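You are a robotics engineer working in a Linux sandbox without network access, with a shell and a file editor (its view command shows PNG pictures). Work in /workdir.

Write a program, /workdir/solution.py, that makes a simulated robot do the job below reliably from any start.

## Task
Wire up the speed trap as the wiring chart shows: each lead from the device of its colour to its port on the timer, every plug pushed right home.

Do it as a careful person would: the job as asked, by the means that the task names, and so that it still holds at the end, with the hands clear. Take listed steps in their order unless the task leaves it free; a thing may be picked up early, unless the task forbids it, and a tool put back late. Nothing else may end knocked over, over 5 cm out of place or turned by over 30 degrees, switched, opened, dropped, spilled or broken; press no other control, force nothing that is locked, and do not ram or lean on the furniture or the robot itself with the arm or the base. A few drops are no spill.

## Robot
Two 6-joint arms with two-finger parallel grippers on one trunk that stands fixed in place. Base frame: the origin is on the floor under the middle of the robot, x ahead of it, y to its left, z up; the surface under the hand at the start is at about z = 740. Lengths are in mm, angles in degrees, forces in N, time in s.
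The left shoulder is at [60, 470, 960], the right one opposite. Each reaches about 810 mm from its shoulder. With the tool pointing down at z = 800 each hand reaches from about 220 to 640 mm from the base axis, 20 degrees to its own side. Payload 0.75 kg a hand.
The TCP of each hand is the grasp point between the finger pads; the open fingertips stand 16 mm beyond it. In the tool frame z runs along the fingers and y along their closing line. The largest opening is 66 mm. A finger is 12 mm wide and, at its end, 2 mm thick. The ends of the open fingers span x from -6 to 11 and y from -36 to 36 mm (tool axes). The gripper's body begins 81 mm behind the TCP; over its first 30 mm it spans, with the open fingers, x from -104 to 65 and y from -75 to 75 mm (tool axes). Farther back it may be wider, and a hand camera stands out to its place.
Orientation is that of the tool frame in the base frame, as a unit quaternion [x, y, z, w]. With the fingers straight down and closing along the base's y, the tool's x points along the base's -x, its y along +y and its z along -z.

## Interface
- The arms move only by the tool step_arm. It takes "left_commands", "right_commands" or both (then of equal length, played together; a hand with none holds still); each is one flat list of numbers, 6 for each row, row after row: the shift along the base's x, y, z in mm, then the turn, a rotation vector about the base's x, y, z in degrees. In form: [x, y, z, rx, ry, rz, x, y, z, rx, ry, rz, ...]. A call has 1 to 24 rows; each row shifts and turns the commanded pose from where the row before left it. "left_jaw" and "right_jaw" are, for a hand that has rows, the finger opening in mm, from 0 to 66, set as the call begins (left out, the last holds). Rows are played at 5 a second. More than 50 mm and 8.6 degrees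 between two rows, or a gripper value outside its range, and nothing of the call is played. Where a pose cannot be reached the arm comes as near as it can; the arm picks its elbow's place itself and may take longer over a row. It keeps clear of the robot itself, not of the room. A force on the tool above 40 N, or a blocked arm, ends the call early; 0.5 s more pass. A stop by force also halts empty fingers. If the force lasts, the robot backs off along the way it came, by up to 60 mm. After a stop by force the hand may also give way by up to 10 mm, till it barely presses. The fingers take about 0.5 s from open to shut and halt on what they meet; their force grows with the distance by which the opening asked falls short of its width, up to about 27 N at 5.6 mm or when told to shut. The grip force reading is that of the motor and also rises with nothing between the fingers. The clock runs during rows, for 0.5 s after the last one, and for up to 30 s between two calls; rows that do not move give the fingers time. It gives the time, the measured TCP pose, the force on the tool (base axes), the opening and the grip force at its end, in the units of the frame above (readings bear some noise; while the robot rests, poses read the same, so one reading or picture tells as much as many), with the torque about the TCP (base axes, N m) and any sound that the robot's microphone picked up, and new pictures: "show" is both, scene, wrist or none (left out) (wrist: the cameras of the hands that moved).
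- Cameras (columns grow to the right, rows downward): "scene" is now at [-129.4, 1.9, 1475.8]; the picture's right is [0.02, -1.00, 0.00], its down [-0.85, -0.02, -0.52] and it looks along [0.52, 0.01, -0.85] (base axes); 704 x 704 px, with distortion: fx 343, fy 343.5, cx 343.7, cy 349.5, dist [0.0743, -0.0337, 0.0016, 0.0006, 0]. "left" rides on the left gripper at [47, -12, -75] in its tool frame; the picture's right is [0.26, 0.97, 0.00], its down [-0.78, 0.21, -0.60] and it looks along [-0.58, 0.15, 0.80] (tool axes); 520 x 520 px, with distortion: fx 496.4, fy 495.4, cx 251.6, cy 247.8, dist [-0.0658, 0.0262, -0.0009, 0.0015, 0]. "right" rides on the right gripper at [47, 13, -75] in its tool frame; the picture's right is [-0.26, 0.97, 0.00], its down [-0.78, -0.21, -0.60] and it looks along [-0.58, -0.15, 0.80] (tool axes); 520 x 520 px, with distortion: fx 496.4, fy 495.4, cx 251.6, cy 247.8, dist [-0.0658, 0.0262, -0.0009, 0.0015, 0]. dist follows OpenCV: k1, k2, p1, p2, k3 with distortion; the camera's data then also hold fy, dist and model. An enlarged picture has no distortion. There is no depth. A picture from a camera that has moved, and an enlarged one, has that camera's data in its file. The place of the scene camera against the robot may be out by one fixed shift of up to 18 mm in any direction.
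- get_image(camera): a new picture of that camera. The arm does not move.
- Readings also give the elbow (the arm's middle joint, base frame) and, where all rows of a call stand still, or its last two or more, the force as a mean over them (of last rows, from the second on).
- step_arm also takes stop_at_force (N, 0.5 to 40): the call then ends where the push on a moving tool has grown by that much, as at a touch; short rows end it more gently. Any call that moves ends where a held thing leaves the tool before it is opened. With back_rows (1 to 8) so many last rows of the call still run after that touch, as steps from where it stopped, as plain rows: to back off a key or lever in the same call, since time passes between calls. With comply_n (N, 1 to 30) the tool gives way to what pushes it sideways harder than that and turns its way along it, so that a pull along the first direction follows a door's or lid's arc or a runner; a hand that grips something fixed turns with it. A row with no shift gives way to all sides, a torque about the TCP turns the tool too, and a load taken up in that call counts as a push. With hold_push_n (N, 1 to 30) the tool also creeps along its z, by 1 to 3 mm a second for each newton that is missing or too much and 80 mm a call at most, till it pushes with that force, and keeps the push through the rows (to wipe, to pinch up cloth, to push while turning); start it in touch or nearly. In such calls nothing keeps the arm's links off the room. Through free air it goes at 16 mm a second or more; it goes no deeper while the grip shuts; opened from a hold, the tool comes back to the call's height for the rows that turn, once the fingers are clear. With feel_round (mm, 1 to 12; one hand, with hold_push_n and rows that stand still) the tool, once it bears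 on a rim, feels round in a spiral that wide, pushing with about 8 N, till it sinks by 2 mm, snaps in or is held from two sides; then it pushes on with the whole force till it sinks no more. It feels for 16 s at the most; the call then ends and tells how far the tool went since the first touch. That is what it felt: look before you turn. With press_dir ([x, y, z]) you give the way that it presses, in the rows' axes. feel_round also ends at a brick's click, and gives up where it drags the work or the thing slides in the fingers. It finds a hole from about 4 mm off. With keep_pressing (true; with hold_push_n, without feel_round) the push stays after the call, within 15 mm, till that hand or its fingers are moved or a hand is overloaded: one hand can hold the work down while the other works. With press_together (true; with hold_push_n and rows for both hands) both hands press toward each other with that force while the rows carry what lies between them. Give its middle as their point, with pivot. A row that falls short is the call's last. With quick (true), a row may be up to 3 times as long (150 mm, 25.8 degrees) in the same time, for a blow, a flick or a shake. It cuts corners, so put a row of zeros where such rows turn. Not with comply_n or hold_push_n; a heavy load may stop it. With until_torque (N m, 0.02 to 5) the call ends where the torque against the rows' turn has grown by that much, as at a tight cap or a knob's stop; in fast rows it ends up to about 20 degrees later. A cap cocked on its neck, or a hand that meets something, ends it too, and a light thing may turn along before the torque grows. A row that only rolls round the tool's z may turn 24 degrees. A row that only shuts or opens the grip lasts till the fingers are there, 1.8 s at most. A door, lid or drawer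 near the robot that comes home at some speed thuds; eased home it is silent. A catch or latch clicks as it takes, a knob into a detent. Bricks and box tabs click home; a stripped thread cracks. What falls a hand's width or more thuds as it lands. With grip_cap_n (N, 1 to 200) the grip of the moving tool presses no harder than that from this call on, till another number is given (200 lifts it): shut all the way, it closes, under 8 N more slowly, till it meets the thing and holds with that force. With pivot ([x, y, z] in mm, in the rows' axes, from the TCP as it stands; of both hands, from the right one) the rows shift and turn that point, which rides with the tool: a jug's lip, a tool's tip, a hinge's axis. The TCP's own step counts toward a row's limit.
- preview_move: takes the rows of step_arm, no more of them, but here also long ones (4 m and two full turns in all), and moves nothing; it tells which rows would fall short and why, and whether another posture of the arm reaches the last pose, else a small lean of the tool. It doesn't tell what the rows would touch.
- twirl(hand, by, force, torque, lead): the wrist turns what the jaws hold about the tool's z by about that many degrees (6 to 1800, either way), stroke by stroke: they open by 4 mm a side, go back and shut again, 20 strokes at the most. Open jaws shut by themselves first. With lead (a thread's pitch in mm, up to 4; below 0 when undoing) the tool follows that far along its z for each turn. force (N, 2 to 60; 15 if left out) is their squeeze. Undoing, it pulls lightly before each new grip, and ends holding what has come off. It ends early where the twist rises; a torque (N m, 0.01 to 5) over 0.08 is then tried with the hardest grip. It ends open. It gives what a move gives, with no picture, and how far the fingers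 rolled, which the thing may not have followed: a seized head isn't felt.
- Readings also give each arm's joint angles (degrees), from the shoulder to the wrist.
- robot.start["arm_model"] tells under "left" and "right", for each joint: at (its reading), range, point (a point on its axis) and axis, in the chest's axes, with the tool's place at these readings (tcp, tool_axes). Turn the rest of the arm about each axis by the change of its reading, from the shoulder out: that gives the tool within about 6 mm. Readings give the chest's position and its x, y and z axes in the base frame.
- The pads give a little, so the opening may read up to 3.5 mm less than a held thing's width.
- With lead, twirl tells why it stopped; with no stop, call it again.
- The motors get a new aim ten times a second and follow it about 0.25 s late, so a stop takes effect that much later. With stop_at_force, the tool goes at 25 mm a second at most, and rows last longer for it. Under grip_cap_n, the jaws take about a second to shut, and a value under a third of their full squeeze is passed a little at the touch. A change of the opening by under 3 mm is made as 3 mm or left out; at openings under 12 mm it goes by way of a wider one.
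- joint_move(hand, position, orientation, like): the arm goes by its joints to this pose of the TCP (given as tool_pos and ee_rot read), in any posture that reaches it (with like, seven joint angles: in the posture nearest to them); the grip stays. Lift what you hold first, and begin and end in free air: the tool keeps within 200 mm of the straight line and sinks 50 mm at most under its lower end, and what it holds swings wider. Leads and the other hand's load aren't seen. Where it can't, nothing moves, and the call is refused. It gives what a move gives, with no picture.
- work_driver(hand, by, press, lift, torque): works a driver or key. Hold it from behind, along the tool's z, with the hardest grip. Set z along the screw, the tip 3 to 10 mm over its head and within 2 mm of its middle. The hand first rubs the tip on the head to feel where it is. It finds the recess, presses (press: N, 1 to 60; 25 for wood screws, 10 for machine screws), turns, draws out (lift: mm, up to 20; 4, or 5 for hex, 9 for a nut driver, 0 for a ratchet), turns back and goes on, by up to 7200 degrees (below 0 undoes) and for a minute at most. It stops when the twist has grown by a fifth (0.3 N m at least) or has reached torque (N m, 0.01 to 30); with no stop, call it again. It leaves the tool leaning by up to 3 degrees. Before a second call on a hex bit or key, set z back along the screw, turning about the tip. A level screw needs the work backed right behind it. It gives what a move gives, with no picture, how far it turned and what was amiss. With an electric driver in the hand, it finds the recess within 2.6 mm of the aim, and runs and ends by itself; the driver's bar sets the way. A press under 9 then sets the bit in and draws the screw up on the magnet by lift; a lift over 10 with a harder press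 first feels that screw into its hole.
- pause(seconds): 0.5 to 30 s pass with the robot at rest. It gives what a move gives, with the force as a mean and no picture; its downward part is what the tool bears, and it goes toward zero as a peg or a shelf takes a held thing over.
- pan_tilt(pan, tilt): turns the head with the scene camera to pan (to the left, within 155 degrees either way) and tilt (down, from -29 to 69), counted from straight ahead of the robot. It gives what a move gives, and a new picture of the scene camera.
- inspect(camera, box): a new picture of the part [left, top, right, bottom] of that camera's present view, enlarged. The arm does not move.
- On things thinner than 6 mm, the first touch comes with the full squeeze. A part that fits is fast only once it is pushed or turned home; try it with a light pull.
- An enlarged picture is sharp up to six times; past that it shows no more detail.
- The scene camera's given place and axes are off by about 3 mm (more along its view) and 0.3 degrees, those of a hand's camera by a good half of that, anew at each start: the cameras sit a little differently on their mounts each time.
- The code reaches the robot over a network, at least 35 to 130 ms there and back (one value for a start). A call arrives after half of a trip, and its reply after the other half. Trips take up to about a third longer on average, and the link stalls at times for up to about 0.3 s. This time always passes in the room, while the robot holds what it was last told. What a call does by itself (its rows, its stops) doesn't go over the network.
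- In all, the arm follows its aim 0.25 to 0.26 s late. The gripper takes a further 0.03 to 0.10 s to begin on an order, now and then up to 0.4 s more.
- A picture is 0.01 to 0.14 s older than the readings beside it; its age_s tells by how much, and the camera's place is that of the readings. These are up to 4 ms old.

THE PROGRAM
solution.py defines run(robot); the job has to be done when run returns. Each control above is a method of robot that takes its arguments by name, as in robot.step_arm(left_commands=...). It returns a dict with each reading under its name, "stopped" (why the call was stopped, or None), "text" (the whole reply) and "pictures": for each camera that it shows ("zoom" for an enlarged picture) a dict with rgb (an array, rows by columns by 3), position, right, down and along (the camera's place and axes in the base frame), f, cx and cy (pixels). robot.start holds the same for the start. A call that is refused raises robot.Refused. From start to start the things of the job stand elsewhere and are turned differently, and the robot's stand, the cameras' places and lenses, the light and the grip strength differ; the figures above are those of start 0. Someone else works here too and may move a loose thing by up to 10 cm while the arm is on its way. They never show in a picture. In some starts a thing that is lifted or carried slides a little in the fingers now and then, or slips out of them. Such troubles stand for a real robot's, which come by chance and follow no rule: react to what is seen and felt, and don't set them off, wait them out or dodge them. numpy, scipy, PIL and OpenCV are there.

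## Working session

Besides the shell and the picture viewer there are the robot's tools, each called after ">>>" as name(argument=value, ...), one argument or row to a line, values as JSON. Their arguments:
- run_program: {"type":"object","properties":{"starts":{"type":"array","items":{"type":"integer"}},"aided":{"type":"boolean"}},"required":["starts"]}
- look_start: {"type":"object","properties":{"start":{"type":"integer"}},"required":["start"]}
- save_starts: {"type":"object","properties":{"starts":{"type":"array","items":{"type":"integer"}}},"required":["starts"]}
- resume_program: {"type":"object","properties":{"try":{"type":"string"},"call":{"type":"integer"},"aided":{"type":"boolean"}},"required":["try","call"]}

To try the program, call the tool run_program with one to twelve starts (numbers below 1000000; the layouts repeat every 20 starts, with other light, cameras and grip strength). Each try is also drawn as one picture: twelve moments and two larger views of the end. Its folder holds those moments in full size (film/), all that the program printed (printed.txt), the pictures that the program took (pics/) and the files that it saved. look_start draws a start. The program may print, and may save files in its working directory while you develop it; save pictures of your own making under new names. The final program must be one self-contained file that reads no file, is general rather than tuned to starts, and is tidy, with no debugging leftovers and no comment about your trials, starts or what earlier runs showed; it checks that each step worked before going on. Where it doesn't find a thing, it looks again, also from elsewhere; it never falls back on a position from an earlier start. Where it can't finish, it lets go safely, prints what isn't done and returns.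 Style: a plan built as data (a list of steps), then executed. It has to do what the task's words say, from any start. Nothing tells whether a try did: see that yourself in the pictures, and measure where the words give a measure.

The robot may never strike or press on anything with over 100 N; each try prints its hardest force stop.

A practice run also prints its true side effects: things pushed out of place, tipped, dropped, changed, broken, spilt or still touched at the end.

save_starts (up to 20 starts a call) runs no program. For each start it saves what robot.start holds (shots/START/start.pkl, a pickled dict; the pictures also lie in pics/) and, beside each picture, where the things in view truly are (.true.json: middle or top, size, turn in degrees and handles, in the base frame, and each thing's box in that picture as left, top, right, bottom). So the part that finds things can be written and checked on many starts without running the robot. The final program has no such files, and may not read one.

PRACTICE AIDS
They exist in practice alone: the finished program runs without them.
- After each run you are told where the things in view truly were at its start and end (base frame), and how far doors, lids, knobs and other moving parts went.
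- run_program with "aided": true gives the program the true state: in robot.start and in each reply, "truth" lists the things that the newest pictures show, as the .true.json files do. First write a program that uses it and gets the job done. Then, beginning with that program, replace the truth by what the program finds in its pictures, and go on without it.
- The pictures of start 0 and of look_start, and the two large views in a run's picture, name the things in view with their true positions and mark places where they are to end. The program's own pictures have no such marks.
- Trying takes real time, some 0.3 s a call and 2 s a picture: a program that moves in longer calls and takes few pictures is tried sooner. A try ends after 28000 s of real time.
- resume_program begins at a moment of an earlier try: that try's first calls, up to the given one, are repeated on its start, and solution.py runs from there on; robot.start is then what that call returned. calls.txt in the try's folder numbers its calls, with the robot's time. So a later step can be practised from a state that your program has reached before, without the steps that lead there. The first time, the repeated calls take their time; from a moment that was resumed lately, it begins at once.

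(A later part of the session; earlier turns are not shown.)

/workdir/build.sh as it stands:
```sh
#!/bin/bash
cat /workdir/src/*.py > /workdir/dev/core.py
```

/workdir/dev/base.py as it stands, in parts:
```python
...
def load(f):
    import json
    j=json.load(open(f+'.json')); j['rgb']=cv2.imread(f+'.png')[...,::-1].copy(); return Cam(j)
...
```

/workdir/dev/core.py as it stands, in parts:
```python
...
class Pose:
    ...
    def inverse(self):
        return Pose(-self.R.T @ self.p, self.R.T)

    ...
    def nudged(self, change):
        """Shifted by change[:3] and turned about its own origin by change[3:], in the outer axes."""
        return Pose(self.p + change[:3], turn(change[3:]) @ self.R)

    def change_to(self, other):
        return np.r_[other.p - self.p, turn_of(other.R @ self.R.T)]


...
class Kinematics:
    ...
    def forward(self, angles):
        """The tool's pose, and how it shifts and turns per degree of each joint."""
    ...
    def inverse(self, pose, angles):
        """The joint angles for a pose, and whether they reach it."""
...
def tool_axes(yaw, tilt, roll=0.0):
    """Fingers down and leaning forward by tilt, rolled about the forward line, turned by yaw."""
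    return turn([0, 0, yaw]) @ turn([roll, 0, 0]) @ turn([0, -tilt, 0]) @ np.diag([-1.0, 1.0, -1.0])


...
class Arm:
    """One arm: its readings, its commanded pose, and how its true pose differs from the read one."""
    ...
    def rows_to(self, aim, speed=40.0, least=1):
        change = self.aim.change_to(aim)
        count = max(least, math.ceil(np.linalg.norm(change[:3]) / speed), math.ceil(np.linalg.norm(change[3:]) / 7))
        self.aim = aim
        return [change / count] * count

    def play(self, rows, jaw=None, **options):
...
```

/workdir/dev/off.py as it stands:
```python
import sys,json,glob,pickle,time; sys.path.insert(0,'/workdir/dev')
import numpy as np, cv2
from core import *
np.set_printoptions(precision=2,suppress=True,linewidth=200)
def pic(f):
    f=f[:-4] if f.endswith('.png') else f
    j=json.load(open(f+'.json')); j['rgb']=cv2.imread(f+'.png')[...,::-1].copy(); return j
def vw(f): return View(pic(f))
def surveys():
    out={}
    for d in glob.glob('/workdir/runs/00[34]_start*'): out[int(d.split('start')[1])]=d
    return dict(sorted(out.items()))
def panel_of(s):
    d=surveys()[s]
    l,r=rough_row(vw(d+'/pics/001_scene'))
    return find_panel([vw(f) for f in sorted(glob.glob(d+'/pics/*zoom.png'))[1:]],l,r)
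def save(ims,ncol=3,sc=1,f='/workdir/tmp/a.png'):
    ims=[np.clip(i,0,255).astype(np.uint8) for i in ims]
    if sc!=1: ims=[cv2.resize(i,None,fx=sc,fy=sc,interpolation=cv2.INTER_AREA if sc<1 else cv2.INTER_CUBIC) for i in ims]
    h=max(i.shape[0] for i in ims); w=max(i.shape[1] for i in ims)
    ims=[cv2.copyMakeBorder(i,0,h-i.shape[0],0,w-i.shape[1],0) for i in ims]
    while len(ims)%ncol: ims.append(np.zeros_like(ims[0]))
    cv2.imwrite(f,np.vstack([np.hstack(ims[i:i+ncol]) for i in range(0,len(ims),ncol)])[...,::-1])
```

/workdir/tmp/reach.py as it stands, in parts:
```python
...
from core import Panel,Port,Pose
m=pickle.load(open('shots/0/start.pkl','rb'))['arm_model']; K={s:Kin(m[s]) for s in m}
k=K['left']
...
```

```bash
cd /workdir && ls runs runs/009_* | head -60; cat tmp/t2.py; cat dev/base.py; cat runs/009_start0/solution.py 2>/dev/null | head -60
```

```text
runs:
002_start0
003_start0
003_start1
003_start2
003_start3
003_start4
003_start5
003_start6
003_start7
003_start8
003_start9
004_start10
004_start12
004_start13
004_start14
004_start16
004_start17
004_start18
004_start19
005_start0
006_start0
007_start0
008_start0
009_start0
009_start3
010_start0
010_start4

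runs/009_start0:
calls.txt
film
film.png
log.pkl
pics
printed.txt
solution.py

runs/009_start3:
calls.txt
film
film.png
log.pkl
pics
printed.txt
solution.py
import sys; sys.path.insert(0,'dev')
from off import *
d=sys.argv[1]; s=int(d.split('start')[1]); pn=pickle.load(open('tmp/panels.pkl','rb'))[s]
log,ctl,st=pickle.load(open(d+'/log.pkl','rb'))
print('ctl pos rms',np.sqrt((ctl[...,:3]**2).sum(-1).mean(0)),'max',np.linalg.norm(ctl[...,:3],axis=-1).max(0),'rot',np.sqrt((ctl[...,3:]**2).sum(-1).mean(0)))
class Rb: start=st
arms={k:Arm(Rb,k) for k in('left','right')}
for side,tag,read,q,p in log:
    v=View(p); A=arms[side]; t=time.time()
    mount=read.inverse()@v.pose
    doubt=np.array([10,10,10,4,4,4.]) if tag=='first' else np.array([4,4,4,2,2,2.])
    pose,g=locate_tool(v,pn,mount,read.nudged(A.error),doubt)
    e=read.change_to(pose)
    if tag=='first': A.error=e
    res=[np.linalg.norm(x.view.pixels(x.point)-x.pixel) for x in g]
    print(side[0],tag.ljust(5),'y%4.0f'%read.p[1],'n',len(g),'res %.2f'%(np.mean(res) if g else 0),np.round(e,1),'q',q.round())
import numpy as np, cv2, math
from scipy.spatial.transform import Rotation as Rot
np.set_printoptions(precision=2,suppress=True,linewidth=200)
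def rv(v): return Rot.from_rotvec(np.radians(v)).as_matrix()
def vr(R): return np.degrees(Rot.from_matrix(R).as_rotvec())
R0=np.diag([-1.,1,-1])
def toolR(yaw=0,tilt=0,roll=0): return rv([0,0,yaw])@rv([roll,0,0])@rv([0,-tilt,0])@R0
class Cam:
    def __init__(s,p):
        s.rgb=p.get('rgb'); s.o=np.array(p['position'],float)
        R=np.array([p['right'],p['down'],p['along']],float).T
        u,_,vt=np.linalg.svd(R); s.R=u@vt
        s.K=np.array([[p['f'],0,p['cx']],[0,p.get('fy',p['f']),p['cy']],[0,0,1.]])
        s.D=np.array(p.get('dist',[0]*5),float)
    def proj(s,P):
        Q=(np.asarray(P,float).reshape(-1,3)-s.o)@s.R
        x,y=Q[:,0]/Q[:,2],Q[:,1]/Q[:,2]; k1,k2,p1,p2,k3=s.D; r=x*x+y*y; g=1+r*(k1+r*(k2+r*k3))
        xd=x*g+2*p1*x*y+p2*(r+2*x*x); yd=y*g+p1*(r+2*y*y)+2*p2*x*y
        return np.stack([xd*s.K[0,0]+s.K[0,2],yd*s.K[1,1]+s.K[1,2]],-1).reshape(np.shape(P)[:-1]+(2,))
    def ray(s,uv):
        n=cv2.undistortPoints(np.asarray(uv,float).reshape(-1,1,2),s.K,s.D).reshape(-1,2)
        d=np.c_[n,np.ones(len(n))]@s.R.T
        return d.reshape(np.shape(uv)[:-1]+(3,))
    def onplane(s,uv,p,n):
        d=s.ray(uv); n=np.asarray(n,float)
        return s.o+d*(((np.asarray(p)-s.o)@n)/(d@n))[...,None]
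def load(f):
    import json
    j=json.load(open(f+'.json')); j['rgb']=cv2.imread(f+'.png')[...,::-1].copy(); return Cam(j)
class Arm:
    def __init__(s,robot,side):
        s.robot,s.side=robot,side; s.take(robot.start); s.cp,s.cR=s.p.copy(),s.R.copy()
    def take(s,r):
        s.r=r; s.p=np.array(r[s.side+'_tool_pos']); s.R=Rot.from_quat(r[s.side+'_ee_rot']).as_matrix(); s.F=np.array(r[s.side+'_ft_force']); s.w=r[s.side+'_gripper_width']
    def rows(s,p,R,step=40,turn=7,n=None):
        d=np.asarray(p,float)-s.cp; w=vr(R@s.cR.T)
        n=n or max(1,math.ceil(np.linalg.norm(d)/step),math.ceil(np.linalg.norm(w)/turn))
        s.cp,s.cR=np.array(p,float),R
        return [float(x) for x in np.r_[d,w]/n]*n
    def go(s,p,R=None,step=40,turn=7,n=None,wait=1,jaw=None,**kw):
        rows=s.rows(p,s.cR if R is None else R,step,turn,n)+[0.]*6*wait
        if jaw is not None: kw[s.side+'_jaw']=jaw
        r=s.robot.step_arm(**{s.side+'_commands':rows},**kw); s.take(r)
        if 'commanded pose is now the measured' in r['text']: s.cp,s.cR=s.p.copy(),s.R.copy()
        return r
    def say(s,tag=''):
        print(tag,'t',s.r['t'],'cmd',s.cp,'err',s.p-s.cp,'rot',vr(s.R@s.cR.T),'F',s.F,'w',s.w,'g',s.r[s.side+'_grip_force'],s.r['stopped'] or '',s.r.get('sound',''))
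def zoom(robot,cam,P,half):
    u,v=cam.proj(np.array(P,float))
    return robot.inspect(camera='scene',box=[int(u-half),int(v-half),int(u+half),int(v+half)])
CAMT={'left':(np.array([47,-12,-75.]),np.array([[0.2588,0.9659,0],[-0.776,0.208,-0.596],[-0.576,0.154,0.803]]).T),
      'right':(np.array([47,13,-75.]),np.array([[-0.2588,0.9659,0],[-0.776,-0.208,-0.596],[-0.576,-0.154,0.803]]).T)}
def settle(A,p,R=None,it=3,tol=0.6):
    p=np.array(p,float)
    for i in range(it):
        e=p-A.p
        if np.abs(e).max()<tol: break
        A.go(A.cp+e,R)
def wzoom(robot,A,P,half):
    o,Rc=CAMT[A.side]; q=(np.array(P)-(A.p+A.R@o))@(A.R@Rc)
    u,v=252+496*q[0]/q[2],248+496*q[1]/q[2]
    return robot.inspect(camera=A.side,box=[int(u-half),int(v-half),int(u+half),int(v+half)])
class Kin:
    J=[0,1,3,4,5,6]
    def __init__(s,m,chest=(0,0,960)):
        s.q0=np.array(m['at'])[s.J]; s.pt=np.array(m['point'])[s.J]+chest; s.ax=np.array(m['axis'])[s.J]; s.ax/=np.linalg.norm(s.ax,axis=1)[:,None]
        s.tcp=np.array(m['tcp'])+chest; u,_,v=np.linalg.svd(np.array(m['tool_axes']).T); s.R=u@v; s.rng=np.array(m['range'])[s.J]
    def fk(s,q):
        R=np.eye(3); t=np.zeros(3); A=[];P=[]
        for a,p,d in zip(s.ax,s.pt,q-s.q0):
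            A.append(R@a); P.append(R@p+t); M=rv(a*d); t=R@(p-M@p)+t; R=R@M
        p=R@s.tcp+t; A=np.array(A); P=np.array(P)
        return p,R@s.R,np.vstack([np.cross(A,p-P).T*np.pi/180,A.T])
    def ik(s,p,R,q,it=30):
        q=np.array(q,float)
        for i in range(it):
            pp,RR,J=s.fk(q); e=np.r_[p-pp,vr(R@RR.T)]
            if np.abs(e).max()<1e-4: break
            d=np.linalg.solve(J.T@J+1e-4*np.eye(6),J.T@e); q+=d*min(1,15/np.abs(d).max())
        return q
import sys; sys.path.insert(0,'/workdir/dev')
from base import *
import pickle
def run(robot):
    rng=np.random.default_rng(1)
    log=[]
    for side,y0 in (('left',170),('right',-120)):
        A=Arm(robot,side)
        def rec(r,tag):
            log.append(dict(side=side,tag=tag,cp=A.cp.copy(),cR=A.cR.copy(),r={k:v for k,v in r.items() if k not in('pictures','text')}))
        A.go([400,y0,880],toolR(0,15),jaw=40)
        for i in range(30):
            p=np.array([430,y0,810])+rng.uniform(-1,1,3)*[25,70,20]
            rec(A.go(p,toolR(rng.uniform(-12,12),15+rng.uniform(-8,12),rng.uniform(-8,8)),wait=3),'big')
        rec(A.go([440,y0,800],toolR(0,15),wait=3),'big')
        for i in range(4): rec(A.go(A.cp,wait=10),'wait')
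        for i in range(40):
            rec(A.go(A.cp+rng.uniform(-3,3,3),rv(rng.uniform(-.5,.5,3))@A.cR,wait=2),'small')
        A.go([300,np.sign(y0)*400,950],toolR(0,15))
    pickle.dump((robot.start['arm_model'],{k:v for k,v in robot.start.items() if k!='pictures'},log),open('log.pkl','wb'))
```

```bash
cd /workdir && cat > solution.py <<'E'
import sys; sys.path.insert(0,'/workdir/dev')
from off import *
def run(robot):
    A=Arm(robot,'left'); log=[]
    T=Pose(np.array([440,170,800.]),tool_axes(0,18))
    A.play(A.rows_to(T)+[np.zeros(6)]*3,jaw=30)
    q0=A.chain.inverse(T,A.angles)[0]
    B=np.array([0.2,0.75,0.45,0.6,0.25,0.5])
    def cmd(q,tag,rest=0,back=None):
        rows=A.rows_to(A.chain.forward(q)[0])+[np.zeros(6)]*rest
        if back is not None: rows+=A.rows_to(A.chain.forward(back)[0])
        r=A.play(rows); log.append((tag,r['t'],q.copy(),A.angles.copy(),np.array(r['left_joint angles']),A.force.copy()))
    cmd(q0,'0')
    for s in list(np.arange(0,3,.15))+list(np.arange(3,-3,-.15))+list(np.arange(-3,3,.3))+list(np.arange(3,0,-.3)): cmd(q0+s*B,'ramp')
    for rep in range(2):
      for s in (2,-2,2.5,0,1.5,-1,0):
        cmd(q0+s*B,'step')
        for i in range(5): cmd(q0+s*B,'hold')
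    pickle.dump((q0,log),open('log.pkl','wb'))
E
./build.sh
```

```text
(no output)
```

>>> run_program(
  starts=[0],
)

```text
start 0: the program ran to its end; ended at 149 s after 176 calls; force stops 0; side effects: none; picture: runs/011_start0/film.png
truly, at the start (base frame, mm): white lead middle [321.0, 124.0, 745.0]; white plug middle [414.0, 198.0, 746.0], turned -61.0 degrees; white plug middle [436.0, 158.0, 746.0], turned -65.0 degrees; green lead middle [317.0, -17.0, 742.0]; green plug middle [439.0, -21.0, 746.0], turned -103.0 degrees; green plug middle [428.0, -66.0, 746.0], turned -103.0 degrees; yellow lead middle [302.0, 276.0, 742.0]; yellow plug middle [417.0, 313.0, 746.0], turned -83.0 degrees; yellow plug middle [423.0, 268.0, 746.0], turned -83.0 degrees; blue lead middle [301.0, -201.0, 742.0]; blue plug middle [400.0, -135.0, 746.0], turned -68.0 degrees; blue plug middle [418.0, -178.0, 746.0], turned -68.0 degrees; red lead middle [314.0, 78.0, 742.0]; red plug middle [436.0, 86.0, 746.0], turned -97.0 degrees; red plug middle [430.0, 40.0, 746.0], turned -98.0 degrees
truly, at the end (base frame, mm): white lead middle [321.0, 124.0, 745.0]; white plug middle [414.0, 198.0, 746.0], turned -61.0 degrees; white plug middle [436.0, 158.0, 746.0], turned -65.0 degrees; green lead middle [317.0, -17.0, 742.0]; green plug middle [439.0, -21.0, 746.0], turned -103.0 degrees; green plug middle [428.0, -66.0, 746.0], turned -103.0 degrees; yellow lead middle [302.0, 276.0, 742.0]; yellow plug middle [417.0, 313.0, 746.0], turned -83.0 degrees; yellow plug middle [423.0, 268.0, 746.0], turned -83.0 degrees; blue lead middle [301.0, -201.0, 742.0]; blue plug middle [400.0, -135.0, 746.0], turned -68.0 degrees; blue plug middle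 [418.0, -178.0, 746.0], turned -68.0 degrees; red lead middle [314.0, 78.0, 742.0]; red plug middle [436.0, 86.0, 746.0], turned -97.0 degrees; red plug middle [430.0, 40.0, 746.0], turned -98.0 degrees; wiring chart middle [837.0, 58.0, 873.0], turned -89.0 degrees
```

```bash
cd /workdir && cat > tmp/t3.py <<'E'
import sys; sys.path.insert(0,'dev')
from off import *
q0,log=pickle.load(open(sys.argv[1]+'/log.pkl','rb'))
B=np.array([0.2,0.75,0.45,0.6,0.25,0.5])
print(q0)
for i,(tag,t,c,q,raw,F) in enumerate(log):
    if i<65 or 92<i<135: print(tag.ljust(4),'%.1f'%t,'s %5.2f'%((c-q0)/B)[0],'q',q-q0,'lag',c-q)
E
python3 tmp/t3.py runs/011_start0
```

```text
[ 43.29  31.73  98.52 -19.99  38.2   57.78]
0    3.6 s  0.00 q [-0.25 -0.88  1.53 -0.17 -0.41 -0.12] lag [ 0.25  0.88 -1.53  0.17  0.41  0.12]
ramp 4.5 s  0.00 q [-0.25 -0.87  1.49 -0.16 -0.38 -0.13] lag [ 0.25  0.87 -1.49  0.16  0.38  0.13]
ramp 5.3 s  0.15 q [-0.21 -0.77  1.33 -0.21 -0.45  0.07] lag [ 0.24  0.88 -1.26  0.3   0.49  0.  ]
ramp 6.1 s  0.30 q [-0.19 -0.64  1.32 -0.23 -0.4   0.23] lag [ 0.25  0.86 -1.19  0.41  0.47 -0.08]
ramp 7.0 s  0.45 q [-0.11 -0.55  1.41 -0.26 -0.61  0.6 ] lag [ 0.2   0.89 -1.21  0.53  0.72 -0.38]
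ramp 7.8 s  0.60 q [-0.14 -0.25  1.34  0.43 -0.49  0.3 ] lag [ 0.26  0.7  -1.07 -0.07  0.64 -0.  ]
ramp 8.6 s  0.75 q [-0.08 -0.2   1.29  0.31 -0.38  0.44] lag [ 0.23  0.76 -0.95  0.14  0.57 -0.07]
ramp 9.4 s  0.90 q [-0.1  -0.19  1.38  0.36 -0.56  0.53] lag [ 0.28  0.87 -0.97  0.18  0.78 -0.08]
ramp 10.3 s  1.05 q [-0.1   0.16  1.58  0.46 -0.13  0.58] lag [ 0.31  0.63 -1.11  0.17  0.39 -0.05]
ramp 11.1 s  1.20 q [-0.04  0.18  1.59  0.43 -0.14  0.66] lag [ 0.28  0.72 -1.05  0.29  0.44 -0.06]
ramp 11.9 s  1.35 q [-0.02  0.23  1.54  0.45 -0.38  0.81] lag [ 0.29  0.78 -0.93  0.36  0.71 -0.14]
ramp 12.7 s  1.50 q [ 0.02  0.28  1.54  0.83 -0.35  0.8 ] lag [ 0.28  0.85 -0.87  0.07  0.73 -0.05]
ramp 13.6 s  1.65 q [ 0.15  0.44  1.62  0.72 -0.13  1.01] lag [ 0.18  0.8  -0.87  0.27  0.54 -0.18]
ramp 14.4 s  1.80 q [ 0.14  0.47  1.72  0.67 -0.26  1.07] lag [ 0.22  0.88 -0.91  0.41  0.71 -0.17]
ramp 15.2 s  1.95 q [ 0.15  0.61  1.77  0.85 -0.06  1.05] lag [ 0.24  0.85 -0.9   0.32  0.54 -0.08]
ramp 16.1 s  2.10 q [0.19 0.68 1.81 0.85 0.01 1.1 ] lag [ 0.23  0.89 -0.86  0.41  0.52 -0.05]
ramp 16.9 s  2.25 q [ 0.23  0.71  2.08  1.14 -0.22  1.09] lag [ 0.22  0.97 -1.07  0.21  0.79  0.03]
ramp 17.7 s  2.40 q [ 0.26  0.96  2.2   1.15 -0.08  1.25] lag [ 0.22  0.84 -1.12  0.29  0.68 -0.05]
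ramp 18.5 s  2.55 q [ 0.38  0.97  2.2   1.13 -0.07  1.39] lag [ 0.13  0.94 -1.06  0.4   0.71 -0.11]
ramp 19.3 s  2.70 q [ 0.34  1.02  2.17  1.29 -0.03  1.23] lag [ 0.2   1.01 -0.95  0.33  0.7   0.12]
ramp 20.2 s  2.85 q [0.44 1.28 2.17 1.1  0.02 1.72] lag [ 0.13  0.85 -0.89  0.61  0.69 -0.3 ]
ramp 21.0 s  3.00 q [ 0.47  1.35  2.39  1.22 -0.02  1.68] lag [ 0.13  0.9  -1.04  0.58  0.77 -0.18]
ramp 21.8 s  2.85 q [0.51 1.4  2.33 1.12 0.09 1.8 ] lag [ 0.06  0.74 -1.05  0.59  0.62 -0.37]
ramp 22.6 s  2.70 q [0.51 1.36 2.45 1.09 0.02 1.83] lag [ 0.03  0.67 -1.23  0.53  0.65 -0.48]
ramp 23.5 s  2.55 q [0.47 1.36 2.39 1.37 0.03 1.57] lag [ 0.04  0.56 -1.25  0.16  0.61 -0.29]
ramp 24.3 s  2.40 q [0.47 1.38 2.36 1.38 0.05 1.56] lag [ 0.01  0.42 -1.28  0.06  0.55 -0.36]
ramp 25.2 s  2.25 q [0.49 1.41 2.2  1.26 0.33 1.28] lag [-0.04  0.28 -1.18  0.09  0.24 -0.15]
ramp 26.1 s  2.10 q [0.47 1.35 2.27 0.83 0.28 1.59] lag [-0.05  0.23 -1.33  0.43  0.24 -0.54]
ramp 26.9 s  1.95 q [0.47 1.35 2.21 0.86 0.33 1.55] lag [-0.08  0.11 -1.33  0.31  0.15 -0.58]
ramp 27.7 s  1.80 q [ 0.48  1.43  2.16  0.76 -0.05  1.22] lag [-0.12 -0.08 -1.35  0.32  0.5  -0.32]
ramp 28.5 s  1.65 q [ 0.38  1.37  2.23  0.89 -0.22  0.83] lag [-0.05 -0.14 -1.49  0.1   0.63 -0.  ]
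ramp 29.4 s  1.50 q [ 0.38  1.36  2.17  0.92 -0.16  0.78] lag [-0.08 -0.24 -1.5  -0.02  0.53 -0.03]
ramp 30.2 s  1.35 q [ 0.44  1.33  2.03  0.41 -0.06  1.19] lag [-0.17 -0.32 -1.42  0.4   0.4  -0.52]
ramp 31.0 s  1.20 q [ 0.46  1.32  2.    0.27 -0.08  1.33] lag [-0.22 -0.42 -1.46  0.45  0.38 -0.73]
ramp 31.9 s  1.05 q [0.41 1.3  1.69 0.4  0.01 0.67] lag [-0.2  -0.52 -1.22  0.23  0.25 -0.14]
ramp 32.7 s  0.90 q [ 0.37  1.19  1.81  0.34 -0.41  0.83] lag [-0.19 -0.52 -1.4   0.2   0.63 -0.38]
ramp 33.5 s  0.75 q [ 0.36  1.2   1.75  0.37 -0.36  0.79] lag [-0.21 -0.63 -1.41  0.08  0.54 -0.42]
ramp 34.3 s  0.60 q [ 0.32  1.2   1.69  0.21 -0.35  0.29] lag [-0.2  -0.75 -1.42  0.15  0.5   0.01]
ramp 35.2 s  0.45 q [ 0.22  1.18  1.6   0.27 -0.27  0.12] lag [-0.13 -0.84 -1.4  -0.    0.38  0.1 ]
ramp 36.0 s  0.30 q [ 0.14  1.11  1.5   0.32 -0.3  -0.13] lag [-0.08 -0.89 -1.36 -0.14  0.38  0.28]
ramp 36.8 s  0.15 q [ 0.1   0.85  1.4  -0.13 -0.48  0.16] lag [-0.07 -0.74 -1.34  0.22  0.51 -0.09]
ramp 37.6 s  0.00 q [ 0.15  0.85  1.31 -0.27 -0.42  0.4 ] lag [-0.15 -0.85 -1.31  0.27  0.42 -0.4 ]
ramp 38.5 s -0.15 q [ 0.09  0.74  1.24 -0.23 -0.44  0.18] lag [-0.12 -0.85 -1.31  0.14  0.4  -0.26]
ramp 39.3 s -0.30 q [ 0.04  0.6   1.18 -0.18 -0.42  0.07] lag [-0.1  -0.82 -1.32  0.    0.35 -0.22]
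ramp 40.1 s -0.45 q [-0.02  0.46  1.22 -0.17 -0.73 -0.54] lag [-0.07 -0.8  -1.42 -0.1   0.61  0.31]
ramp 41.0 s -0.60 q [-0.09  0.29  1.17 -0.69 -1.02 -0.1 ] lag [-0.03 -0.74 -1.44  0.33  0.87 -0.2 ]
ramp 41.8 s -0.75 q [-0.07  0.26  1.07 -0.78 -0.98 -0.14] lag [-0.08 -0.83 -1.41  0.33  0.79 -0.23]
ramp 42.6 s -0.90 q [-0.15  0.15  1.14 -0.61 -1.08 -0.57] lag [-0.03 -0.83 -1.54  0.07  0.86  0.12]
ramp 43.4 s -1.05 q [-0.18  0.04  1.04 -0.5  -0.9  -0.73] lag [-0.03 -0.83 -1.51 -0.13  0.64  0.21]
ramp 44.2 s -1.20 q [-0.16 -0.09  0.71 -0.93 -0.95 -0.32] lag [-0.08 -0.81 -1.25  0.21  0.65 -0.28]
ramp 45.1 s -1.35 q [-0.2  -0.23  0.63 -0.86 -0.93 -0.55] lag [-0.07 -0.79 -1.24  0.05  0.59 -0.12]
ramp 45.9 s -1.50 q [-0.17 -0.3   0.66 -1.01 -0.97 -0.53] lag [-0.13 -0.82 -1.34  0.11  0.59 -0.22]
ramp 46.9 s -1.65 q [-0.16 -0.45  0.63 -1.33 -0.83 -0.44] lag [-0.17 -0.79 -1.37  0.34  0.42 -0.39]
ramp 47.8 s -1.80 q [-0.29 -0.52  0.51 -1.14 -0.95 -0.83] lag [-0.07 -0.83 -1.32  0.06  0.5  -0.07]
ramp 48.6 s -1.95 q [-0.32 -0.61  0.38 -1.19 -0.82 -0.86] lag [-0.07 -0.85 -1.26  0.02  0.33 -0.11]
ramp 49.4 s -2.10 q [-0.49 -0.9   0.45 -1.   -1.14 -1.63] lag [ 0.07 -0.68 -1.39 -0.26  0.62  0.58]
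ramp 50.2 s -2.25 q [-0.5  -0.88  0.29 -0.75 -0.95 -1.86] lag [ 0.05 -0.81 -1.31 -0.6   0.39  0.73]
ramp 51.1 s -2.40 q [-0.45 -0.99  0.34 -1.92 -1.04 -0.83] lag [-0.03 -0.81 -1.42  0.48  0.44 -0.37]
ramp 51.9 s -2.55 q [-0.49 -1.09  0.22 -1.61 -1.05 -1.12] lag [-0.02 -0.82 -1.37  0.08  0.41 -0.16]
ramp 52.7 s -2.70 q [-0.49 -1.19  0.16 -1.54 -1.12 -1.64] lag [-0.05 -0.84 -1.38 -0.08  0.45  0.29]
ramp 53.5 s -2.85 q [-0.6  -1.22  0.07 -1.32 -1.16 -2.04] lag [ 0.03 -0.92 -1.35 -0.39  0.44  0.62]
ramp 54.4 s -3.00 q [-0.54 -1.33  0.01 -2.07 -1.26 -1.32] lag [-0.06 -0.92 -1.36  0.27  0.51 -0.18]
ramp 55.2 s -2.70 q [-0.59 -1.37 -0.   -1.76 -1.27 -1.6 ] lag [ 0.05 -0.65 -1.21  0.14  0.59  0.25]
ramp 56.0 s -2.40 q [-0.59 -1.41  0.03 -1.94 -1.32 -0.76] lag [ 0.11 -0.39 -1.11  0.5   0.72 -0.44]
ramp 56.8 s -2.10 q [-0.54 -1.42  0.05 -1.96 -1.31 -0.7 ] lag [ 0.12 -0.16 -0.99  0.7   0.79 -0.35]
hold 81.1 s  2.00 q [ 0.19  0.94  1.94  0.87 -0.3   1.16] lag [ 0.21  0.56 -1.04  0.33  0.8  -0.16]
hold 81.9 s  2.00 q [ 0.18  0.95  1.96  0.86 -0.32  1.16] lag [ 0.22  0.55 -1.06  0.34  0.82 -0.16]
hold 82.7 s  2.00 q [ 0.23  0.99  1.91  0.76 -0.2   1.27] lag [ 0.17  0.51 -1.01  0.44  0.7  -0.27]
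hold 83.5 s  2.00 q [ 0.23  0.98  1.95  0.75 -0.23  1.28] lag [ 0.17  0.52 -1.05  0.45  0.73 -0.28]
step 84.6 s -2.00 q [-0.24 -0.69  0.76 -1.7  -0.96 -0.47] lag [-0.16 -0.81 -1.66  0.5   0.46 -0.53]
hold 85.4 s -2.00 q [-0.2  -0.67  0.63 -1.89 -0.83 -0.43] lag [-0.2  -0.83 -1.53  0.69  0.33 -0.57]
hold 86.2 s -2.00 q [-0.26 -0.69  0.56 -1.73 -0.86 -0.62] lag [-0.14 -0.81 -1.46  0.53  0.36 -0.38]
hold 87.0 s -2.00 q [-0.26 -0.69  0.49 -1.73 -0.81 -0.64] lag [-0.14 -0.81 -1.39  0.53  0.31 -0.36]
hold 87.9 s -2.00 q [-0.26 -0.76  0.57 -1.64 -0.89 -0.58] lag [-0.14 -0.74 -1.47  0.44  0.39 -0.42]
hold 88.7 s -2.00 q [-0.24 -0.79  0.58 -1.8  -0.92 -0.43] lag [-0.16 -0.71 -1.48  0.6   0.42 -0.57]
step 89.8 s  2.50 q [ 0.46  0.86  2.05  0.94 -0.17  1.6 ] lag [ 0.04  1.01 -0.92  0.56  0.8  -0.35]
hold 90.6 s  2.50 q [ 0.45  0.9   2.1   1.22 -0.14  1.38] lag [ 0.05  0.97 -0.97  0.28  0.77 -0.13]
hold 91.5 s  2.50 q [ 0.4   0.92  2.08  1.38 -0.1   1.2 ] lag [ 0.1   0.95 -0.96  0.12  0.72  0.05]
hold 92.3 s  2.50 q [ 0.41  0.92  2.14  1.36 -0.15  1.24] lag [ 0.09  0.96 -1.02  0.14  0.77  0.01]
hold 93.1 s  2.50 q [ 0.45  0.95  2.11  1.26 -0.04  1.34] lag [ 0.05  0.92 -0.98  0.24  0.67 -0.09]
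hold 93.9 s  2.50 q [ 0.45  0.94  2.21  1.22 -0.12  1.4 ] lag [ 0.05  0.93 -1.08  0.28  0.75 -0.15]
step 94.9 s  0.00 q [ 0.03  0.83  1.46  0.06 -0.48 -0.17] lag [-0.03 -0.83 -1.46 -0.06  0.48  0.17]
hold 95.7 s  0.00 q [ 0.02  0.82  1.35  0.09 -0.38 -0.23] lag [-0.02 -0.82 -1.35 -0.09  0.38  0.23]
hold 96.5 s  0.00 q [ 0.03  0.8   1.35 -0.06 -0.41 -0.1 ] lag [-0.03 -0.8  -1.35  0.06  0.41  0.1 ]
hold 97.3 s  0.00 q [ 0.04  0.8   1.27 -0.02 -0.33 -0.14] lag [-0.04 -0.8  -1.27  0.02  0.33  0.14]
hold 98.2 s  0.00 q [ 0.02  0.69  1.4  -0.08 -0.54 -0.21] lag [-0.02 -0.69 -1.4   0.08  0.54  0.21]
hold 99.0 s  0.00 q [ 0.01  0.68  1.34 -0.04 -0.47 -0.26] lag [-0.01 -0.68 -1.34  0.04  0.47  0.26]
step 99.8 s  1.50 q [ 0.09  0.74  1.45  0.48 -0.29  0.71] lag [ 0.21  0.38 -0.77  0.42  0.67  0.04]
hold 100.7 s  1.50 q [ 0.08  0.74  1.49  0.62 -0.28  0.59] lag [ 0.22  0.38 -0.81  0.28  0.65  0.16]
hold 101.5 s  1.50 q [ 0.09  0.75  1.51  0.61 -0.3   0.61] lag [ 0.21  0.38 -0.83  0.29  0.67  0.14]
hold 102.3 s  1.50 q [ 0.07  0.71  1.55  0.61 -0.31  0.59] lag [ 0.23  0.41 -0.87  0.29  0.68  0.16]
hold 103.1 s  1.50 q [ 0.07  0.71  1.58  0.59 -0.34  0.61] lag [ 0.23  0.42 -0.91  0.31  0.71  0.14]
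hold 104.0 s  1.50 q [ 0.07  0.71  1.61  0.58 -0.36  0.63] lag [ 0.23  0.41 -0.93  0.32  0.73  0.12]
step 104.8 s -1.00 q [ 0.03  0.12  1.   -0.9  -0.56 -0.03] lag [-0.23 -0.87 -1.45  0.3   0.31 -0.47]
hold 105.6 s -1.00 q [ 0.01  0.02  0.93 -0.98 -0.48 -0.14] lag [-0.21 -0.77 -1.38  0.38  0.23 -0.36]
hold 106.4 s -1.00 q [-0.03 -0.04  0.94 -0.85 -0.54 -0.28] lag [-0.17 -0.71 -1.39  0.25  0.29 -0.22]
hold 107.3 s -1.00 q [-0.05 -0.04  0.91 -0.99 -0.59 -0.18] lag [-0.15 -0.71 -1.36  0.39  0.34 -0.32]
hold 108.1 s -1.00 q [-0.05 -0.05  0.85 -0.96 -0.52 -0.23] lag [-0.15 -0.7  -1.3   0.36  0.27 -0.27]
hold 108.9 s -1.00 q [-0.08 -0.06  0.82 -0.84 -0.59 -0.35] lag [-0.12 -0.69 -1.27  0.24  0.34 -0.15]
step 109.8 s  0.00 q [-0.03 -0.03  0.89 -0.28 -0.6  -0.12] lag [ 0.03  0.03 -0.89  0.28  0.6   0.12]
hold 110.6 s  0.00 q [-0.04 -0.06  0.94 -0.28 -0.62 -0.12] lag [ 0.04  0.06 -0.94  0.28  0.62  0.12]
hold 111.4 s  0.00 q [-0.03 -0.07  0.96 -0.29 -0.63 -0.1 ] lag [ 0.03  0.07 -0.96  0.29  0.63  0.1 ]
hold 112.2 s  0.00 q [-0.04 -0.09  0.98 -0.29 -0.63 -0.11] lag [ 0.04  0.09 -0.98  0.29  0.63  0.11]
hold 113.0 s  0.00 q [-0.04 -0.09  0.98 -0.29 -0.63 -0.11] lag [ 0.04  0.09 -0.98  0.29  0.63  0.11]
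hold 113.9 s  0.00 q [-0.04 -0.09  0.98 -0.29 -0.63 -0.11] lag [ 0.04  0.09 -0.98  0.29  0.63  0.11]
step 114.7 s  2.00 q [ 0.36  0.65  1.61  0.42 -0.12  1.23] lag [ 0.04  0.85 -0.71  0.78  0.62 -0.23]
hold 115.5 s  2.00 q [ 0.33  0.64  1.71  0.55 -0.15  1.12] lag [ 0.07  0.86 -0.81  0.65  0.65 -0.12]
```

```bash
cd /workdir && cat > tmp/t3.py <<'E'
import sys; sys.path.insert(0,'dev')
from off import *
q0,log=pickle.load(open(sys.argv[1]+'/log.pkl','rb'))
st=pickle.load(open('shots/0/start.pkl','rb'))
class Rb: start=st
A=Arm(Rb,'left'); T=A.chain.forward(q0)[0]
B=np.array([0.2,0.75,0.45,0.6,0.25,0.5])
print(q0)
for i,(tag,t,c,q,raw,F) in enumerate(log):
    if i<30 or 92<i<135: print(tag.ljust(4),'%.1f'%t,'s %5.2f'%((c-q0)/B)[0],'q',q-q0,'raw',raw[[0,1,3,4,5,6]]-q0,'cart',T.change_to(A.chain.forward(q)[0]))
E
python3 tmp/t3.py runs/011_start0
```

```text
[ 43.29  31.73  98.52 -19.99  38.2   57.78]
0    3.6 s  0.00 q [-0.25 -0.88  1.53 -0.17 -0.41 -0.12] raw [-0.29 -0.83  1.38 -0.11 -0.3  -0.18] cart [-3.4   6.    0.4   0.24  0.17 -0.08]
ramp 4.5 s  0.00 q [-0.25 -0.87  1.49 -0.16 -0.38 -0.13] raw [-0.29 -0.83  1.38 -0.11 -0.3  -0.18] cart [-3.3   5.9   0.5   0.24  0.17 -0.08]
ramp 5.3 s  0.15 q [-0.21 -0.77  1.33 -0.21 -0.45  0.07] raw [-0.19 -0.73  1.38 -0.31 -0.5   0.12] cart [-2.7   4.9   0.5   0.11  0.05  0.02]
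ramp 6.1 s  0.30 q [-0.19 -0.64  1.32 -0.23 -0.4   0.23] raw [-0.19 -0.63  1.38 -0.31 -0.5   0.22] cart [-3.1   5.2  -0.6   0.21  0.17  0.15]
ramp 7.0 s  0.45 q [-0.11 -0.55  1.41 -0.26 -0.61  0.6 ] raw [-0.09 -0.53  1.28 -0.31 -0.5   0.62] cart [-3.7   4.7  -1.6   0.06  0.17  0.36]
ramp 7.8 s  0.60 q [-0.14 -0.25  1.34  0.43 -0.49  0.3 ] raw [-0.09 -0.23  1.38  0.29 -0.5   0.42] cart [-5.2   4.7  -4.2   0.02  0.75  0.58]
ramp 8.6 s  0.75 q [-0.08 -0.2   1.29  0.31 -0.38  0.44] raw [-0.09 -0.23  1.28  0.29 -0.4   0.42] cart [-5.4   4.6  -4.4   0.14  0.75  0.6 ]
ramp 9.4 s  0.90 q [-0.1  -0.19  1.38  0.36 -0.56  0.53] raw [-0.09 -0.23  1.38  0.29 -0.6   0.62] cart [-5.5   4.6  -4.8   0.01  0.75  0.7 ]
ramp 10.3 s  1.05 q [-0.1   0.16  1.58  0.46 -0.13  0.58] raw [-0.09  0.17  1.58  0.39 -0.1   0.62] cart [-8.2   7.4  -8.9   0.67  1.43  0.92]
ramp 11.1 s  1.20 q [-0.04  0.18  1.59  0.43 -0.14  0.66] raw [ 0.01  0.17  1.58  0.39 -0.1   0.62] cart [-8.5   7.1  -9.1   0.67  1.43  0.92]
ramp 11.9 s  1.35 q [-0.02  0.23  1.54  0.45 -0.38  0.81] raw [ 0.01  0.17  1.58  0.39 -0.4   0.92] cart [-8.1   6.1  -9.2   0.42  1.32  1.  ]
ramp 12.7 s  1.50 q [ 0.02  0.28  1.54  0.83 -0.35  0.8 ] raw [ 0.01  0.27  1.58  0.79 -0.4   0.82] cart [-9.1   5.6  -9.8   0.27  1.56  1.2 ]
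ramp 13.6 s  1.65 q [ 0.15  0.44  1.62  0.72 -0.13  1.01] raw [ 0.11  0.47  1.58  0.79 -0.2   0.82] cart [-10.7    6.2  -11.5    0.61   1.79   1.26]
ramp 14.4 s  1.80 q [ 0.14  0.47  1.72  0.67 -0.26  1.07] raw [ 0.11  0.47  1.68  0.79 -0.2   0.92] cart [-10.9    6.5  -12.1    0.61   1.79   1.26]
ramp 15.2 s  1.95 q [ 0.15  0.61  1.77  0.85 -0.06  1.05] raw [ 0.21  0.57  1.78  0.79 -0.1   1.12] cart [-12.2    7.4  -13.7    0.82   2.13   1.41]
ramp 16.1 s  2.10 q [0.19 0.68 1.81 0.85 0.01 1.1 ] raw [0.21 0.67 1.78 0.79 0.   1.12] cart [-12.9    7.6  -14.5    0.94   2.24   1.43]
ramp 16.9 s  2.25 q [ 0.23  0.71  2.08  1.14 -0.22  1.09] raw [ 0.31  0.77  1.98  1.09 -0.1   1.22] cart [-14.6    7.7  -16.     0.8    2.48   1.52]
ramp 17.7 s  2.40 q [ 0.26  0.96  2.2   1.15 -0.08  1.25] raw [ 0.31  0.97  2.18  1.19 -0.1   1.22] cart [-16.2    9.   -18.6    1.13   2.83   1.69]
ramp 18.5 s  2.55 q [ 0.38  0.97  2.2   1.13 -0.07  1.39] raw [ 0.41  0.97  2.18  1.19 -0.1   1.32] cart [-16.8    8.4  -18.7    1.13   2.83   1.69]
ramp 19.3 s  2.70 q [ 0.34  1.02  2.17  1.29 -0.03  1.23] raw [0.41 1.07 2.18 1.19 0.   1.42] cart [-16.9    8.5  -19.     1.13   2.94   1.69]
ramp 20.2 s  2.85 q [0.44 1.28 2.17 1.1  0.02 1.72] raw [ 0.41  1.27  2.18  1.19 -0.1   1.52] cart [-17.8    8.8  -21.1    1.32   3.05   1.95]
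ramp 21.0 s  3.00 q [ 0.47  1.35  2.39  1.22 -0.02  1.68] raw [0.51 1.37 2.38 1.19 0.   1.82] cart [-19.3    9.6  -22.6    1.43   3.29   1.97]
ramp 21.8 s  2.85 q [0.51 1.4  2.33 1.12 0.09 1.8 ] raw [0.51 1.37 2.38 1.19 0.   1.72] cart [-19.4    9.6  -22.8    1.54   3.29   1.98]
ramp 22.6 s  2.70 q [0.51 1.36 2.45 1.09 0.02 1.83] raw [0.51 1.37 2.38 1.19 0.1  1.72] cart [-19.7    9.9  -22.9    1.54   3.29   1.98]
ramp 23.5 s  2.55 q [0.47 1.36 2.39 1.37 0.03 1.57] raw [0.51 1.37 2.38 1.29 0.1  1.62] cart [-19.7    9.6  -22.8    1.43   3.41   1.97]
ramp 24.3 s  2.40 q [0.47 1.38 2.36 1.38 0.05 1.56] raw [0.51 1.37 2.38 1.29 0.   1.62] cart [-19.6    9.5  -22.8    1.43   3.41   1.97]
ramp 25.2 s  2.25 q [0.49 1.41 2.2  1.26 0.33 1.28] raw [0.51 1.37 2.28 1.19 0.2  1.22] cart [-19.3    9.6  -22.4    1.71   3.41   1.66]
ramp 26.1 s  2.10 q [0.47 1.35 2.27 0.83 0.28 1.59] raw [0.51 1.37 2.28 0.79 0.2  1.72] cart [-18.6   10.3  -22.     1.82   3.17   1.68]
ramp 26.9 s  1.95 q [0.47 1.35 2.21 0.86 0.33 1.55] raw [0.51 1.37 2.28 0.79 0.2  1.72] cart [-18.4   10.2  -21.8    1.82   3.17   1.68]
ramp 27.7 s  1.80 q [ 0.48  1.43  2.16  0.76 -0.05  1.22] raw [ 0.51  1.37  2.18  0.69 -0.1   1.32] cart [-17.5    9.   -22.     1.67   2.94   1.19]
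hold 81.1 s  2.00 q [ 0.19  0.94  1.94  0.87 -0.3   1.16] raw [ 0.21  0.97  1.98  0.79 -0.3   1.22] cart [-13.6    7.9  -17.1    0.93   2.37   1.42]
hold 81.9 s  2.00 q [ 0.18  0.95  1.96  0.86 -0.32  1.16] raw [ 0.21  0.97  1.98  0.79 -0.3   1.22] cart [-13.6    8.   -17.2    0.93   2.37   1.42]
hold 82.7 s  2.00 q [ 0.23  0.99  1.91  0.76 -0.2   1.27] raw [ 0.21  0.97  1.98  0.79 -0.3   1.22] cart [-13.7    8.   -17.3    1.05   2.37   1.44]
hold 83.5 s  2.00 q [ 0.23  0.98  1.95  0.75 -0.23  1.28] raw [ 0.21  0.97  1.98  0.79 -0.3   1.22] cart [-13.8    8.1  -17.4    1.05   2.37   1.44]
step 84.6 s -2.00 q [-0.24 -0.69  0.76 -1.7  -0.96 -0.47] raw [-0.19 -0.63  0.68 -1.61 -0.8  -0.58] cart [ 3.5   2.8   3.7   0.36 -1.34 -1.57]
hold 85.4 s -2.00 q [-0.2  -0.67  0.63 -1.89 -0.83 -0.43] raw [-0.19 -0.63  0.58 -1.71 -0.9  -0.58] cart [ 4.    2.6   4.2   0.49 -1.45 -1.66]
hold 86.2 s -2.00 q [-0.26 -0.69  0.56 -1.73 -0.86 -0.62] raw [-0.19 -0.73  0.58 -1.71 -0.9  -0.58] cart [ 4.5   2.4   4.6   0.38 -1.45 -1.68]
hold 87.0 s -2.00 q [-0.26 -0.69  0.49 -1.73 -0.81 -0.64] raw [-0.19 -0.73  0.58 -1.71 -0.9  -0.58] cart [ 4.7   2.2   4.9   0.38 -1.47 -1.68]
hold 87.9 s -2.00 q [-0.26 -0.76  0.57 -1.64 -0.89 -0.58] raw [-0.29 -0.73  0.48 -1.71 -0.9  -0.58] cart [ 4.5   2.1   5.2   0.25 -1.47 -1.59]
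hold 88.7 s -2.00 q [-0.24 -0.79  0.58 -1.8  -0.92 -0.43] raw [-0.29 -0.73  0.48 -1.71 -0.9  -0.58] cart [ 4.7   2.    5.5   0.25 -1.58 -1.59]
step 89.8 s  2.50 q [ 0.46  0.86  2.05  0.94 -0.17  1.6 ] raw [ 0.51  0.87  1.98  0.99 -0.1   1.52] cart [-15.7    6.8  -17.     0.9    2.49   1.65]
hold 90.6 s  2.50 q [ 0.45  0.9   2.1   1.22 -0.14  1.38] raw [ 0.51  0.87  2.08  1.19 -0.1   1.42] cart [-16.5    7.   -17.7    0.9    2.71   1.65]
hold 91.5 s  2.50 q [ 0.4   0.92  2.08  1.38 -0.1   1.2 ] raw [ 0.51  0.87  2.08  1.19 -0.1   1.42] cart [-16.6    7.2  -17.9    0.9    2.83   1.65]
hold 92.3 s  2.50 q [ 0.41  0.92  2.14  1.36 -0.15  1.24] raw [ 0.51  0.97  2.18  1.19 -0.1   1.42] cart [-16.8    7.3  -18.1    0.9    2.83   1.65]
hold 93.1 s  2.50 q [ 0.45  0.95  2.11  1.26 -0.04  1.34] raw [ 0.41  0.97  2.18  1.19 -0.1   1.42] cart [-16.9    7.4  -18.2    1.01   2.83   1.67]
hold 93.9 s  2.50 q [ 0.45  0.94  2.21  1.22 -0.12  1.4 ] raw [ 0.41  0.97  2.18  1.29 -0.1   1.42] cart [-17.2    7.6  -18.5    1.01   2.83   1.67]
step 94.9 s  0.00 q [ 0.03  0.83  1.46  0.06 -0.48 -0.17] raw [ 0.11  0.87  1.38 -0.01 -0.4  -0.18] cart [ -8.4    6.8  -13.5    1.2    1.45  -0.27]
hold 95.7 s  0.00 q [ 0.02  0.82  1.35  0.09 -0.38 -0.23] raw [ 0.11  0.87  1.38 -0.11 -0.4  -0.08] cart [ -8.     6.6  -13.     1.2    1.43  -0.27]
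hold 96.5 s  0.00 q [ 0.03  0.8   1.35 -0.06 -0.41 -0.1 ] raw [ 0.11  0.77  1.38 -0.11 -0.4  -0.08] cart [ -7.7    6.5  -12.7    1.2    1.32  -0.27]
hold 97.3 s  0.00 q [ 0.04  0.8   1.27 -0.02 -0.33 -0.14] raw [ 0.11  0.77  1.28 -0.11 -0.4  -0.08] cart [ -7.5    6.3  -12.4    1.2    1.32  -0.27]
hold 98.2 s  0.00 q [ 0.02  0.69  1.4  -0.08 -0.54 -0.21] raw [ 0.11  0.77  1.28 -0.11 -0.4  -0.08] cart [ -7.4    6.3  -12.     1.11   1.2   -0.4 ]
hold 99.0 s  0.00 q [ 0.01  0.68  1.34 -0.04 -0.47 -0.26] raw [ 0.01  0.77  1.28 -0.11 -0.4  -0.08] cart [ -7.2    6.2  -11.7    1.11   1.2   -0.4 ]
step 99.8 s  1.50 q [ 0.09  0.74  1.45  0.48 -0.29  0.71] raw [ 0.11  0.77  1.38  0.59 -0.3   0.62] cart [ -9.5    6.2  -13.     0.8    1.67   0.82]
hold 100.7 s  1.50 q [ 0.08  0.74  1.49  0.62 -0.28  0.59] raw [ 0.11  0.77  1.48  0.59 -0.3   0.62] cart [ -9.9    6.4  -13.3    0.8    1.79   0.82]
hold 101.5 s  1.50 q [ 0.09  0.75  1.51  0.61 -0.3   0.61] raw [ 0.11  0.77  1.48  0.59 -0.3   0.62] cart [-10.     6.4  -13.4    0.8    1.79   0.82]
hold 102.3 s  1.50 q [ 0.07  0.71  1.55  0.61 -0.31  0.59] raw [ 0.11  0.77  1.48  0.59 -0.3   0.62] cart [-10.     6.6  -13.3    0.8    1.79   0.82]
hold 103.1 s  1.50 q [ 0.07  0.71  1.58  0.59 -0.34  0.61] raw [ 0.11  0.77  1.58  0.59 -0.3   0.62] cart [-10.1    6.7  -13.4    0.8    1.79   0.82]
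hold 104.0 s  1.50 q [ 0.07  0.71  1.61  0.58 -0.36  0.63] raw [ 0.11  0.77  1.58  0.59 -0.3   0.62] cart [-10.2    6.7  -13.5    0.8    1.79   0.82]
step 104.8 s -1.00 q [ 0.03  0.12  1.   -0.9  -0.56 -0.03] raw [ 0.01  0.17  0.98 -0.91 -0.5  -0.08] cart [-2.8   4.   -4.9   0.82  0.05 -0.8 ]
hold 105.6 s -1.00 q [ 0.01  0.02  0.93 -0.98 -0.48 -0.14] raw [ 0.01  0.07  0.88 -1.01 -0.5  -0.18] cart [-2.1   3.9  -3.7   0.84 -0.08 -0.91]
hold 106.4 s -1.00 q [-0.03 -0.04  0.94 -0.85 -0.54 -0.28] raw [ 0.01 -0.03  0.88 -1.01 -0.5  -0.18] cart [-1.9   3.8  -3.3   0.73 -0.08 -0.93]
hold 107.3 s -1.00 q [-0.05 -0.04  0.91 -0.99 -0.59 -0.18] raw [-0.09 -0.03  0.88 -1.01 -0.5  -0.28] cart [-1.4   3.8  -3.1   0.73 -0.19 -0.93]
hold 108.1 s -1.00 q [-0.05 -0.05  0.85 -0.96 -0.52 -0.23] raw [-0.09 -0.03  0.88 -1.01 -0.6  -0.28] cart [-1.2   3.7  -2.8   0.73 -0.19 -0.93]
hold 108.9 s -1.00 q [-0.08 -0.06  0.82 -0.84 -0.59 -0.35] raw [-0.09 -0.03  0.78 -1.01 -0.6  -0.28] cart [-1.    3.4  -2.6   0.61 -0.19 -0.95]
step 109.8 s  0.00 q [-0.03 -0.03  0.89 -0.28 -0.6  -0.12] raw [-0.09 -0.03  0.88 -0.21 -0.7  -0.28] cart [-2.6   2.8  -3.5   0.3   0.17 -0.42]
hold 110.6 s  0.00 q [-0.04 -0.06  0.94 -0.28 -0.62 -0.12] raw [-0.09 -0.03  0.88 -0.21 -0.6  -0.28] cart [-2.7   3.   -3.5   0.3   0.17 -0.42]
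hold 111.4 s  0.00 q [-0.03 -0.07  0.96 -0.29 -0.63 -0.1 ] raw [-0.09 -0.03  0.88 -0.21 -0.6  -0.28] cart [-2.8   3.   -3.5   0.3   0.17 -0.42]
hold 112.2 s  0.00 q [-0.04 -0.09  0.98 -0.29 -0.63 -0.11] raw [-0.09 -0.03  0.88 -0.21 -0.6  -0.28] cart [-2.8   3.1  -3.4   0.3   0.17 -0.42]
hold 113.0 s  0.00 q [-0.04 -0.09  0.98 -0.29 -0.63 -0.11] raw [-0.09 -0.03  0.88 -0.21 -0.6  -0.28] cart [-2.8   3.1  -3.4   0.3   0.17 -0.42]
hold 113.9 s  0.00 q [-0.04 -0.09  0.98 -0.29 -0.63 -0.11] raw [-0.09 -0.03  0.88 -0.21 -0.5  -0.28] cart [-2.8   3.1  -3.4   0.3   0.17 -0.42]
step 114.7 s  2.00 q [ 0.36  0.65  1.61  0.42 -0.12  1.23] raw [ 0.31  0.67  1.58  0.49 -0.2   1.12] cart [-11.7    5.7  -13.1    0.88   1.79   1.07]
hold 115.5 s  2.00 q [ 0.33  0.64  1.71  0.55 -0.15  1.12] raw [ 0.31  0.67  1.68  0.49 -0.1   1.22] cart [-12.2    6.1  -13.5    0.88   1.9    1.07]
```

```bash
cd /workdir && cat > solution.py <<'E'
import sys; sys.path.insert(0,'/workdir/dev')
from off import *
def run(robot):
    A=Arm(robot,'left'); log=[]
    T=Pose(np.array([420,170,800.]),tool_axes(0,18))
    A.play(A.rows_to(T)+[np.zeros(6)]*3,jaw=30)
    def cmd(d,tag,n=1,rest=0):
        rows=A.rows_to(A.aim.nudged(np.array(d,float)),least=n)+[np.zeros(6)]*rest
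        r=A.play(rows); log.append((tag,r['t'],A.aim,A.read,np.array(r['left_joint angles'])[[0,1,3,4,5,6]],A.force.copy()))
    cmd([12,0,0,0,0,0],'pre',6,3)
    for i in range(15): cmd([0.002,0,0,0,0,0],'tiny')
    for i in range(40): cmd([0.2,0,0,0,0,0],'x.2')
    for i in range(15): cmd([1,0,0,0,0,0],'x1')
    for i in range(10): cmd([1,0,0,0,0,0],'x1n5',5)
    for i in range(30): cmd([0,0,0.5,0,0,0],'z.5')
    for i in range(30): cmd([0,0.5,0,0,0,0],'y.5')
    pickle.dump((T,log),open('log.pkl','wb'))
E
cat > tmp/t3.py <<'E'
import sys; sys.path.insert(0,'dev')
from off import *
T,log=pickle.load(open(sys.argv[1]+'/log.pkl','rb'))
prev=log[0][3]
for i,(tag,t,aim,read,raw,F) in enumerate(log):
    print(tag.ljust(4),'d',prev.change_to(read)[:3],'lag',read.change_to(aim).round(1),raw); prev=read
E
```

```text
(no output)
```

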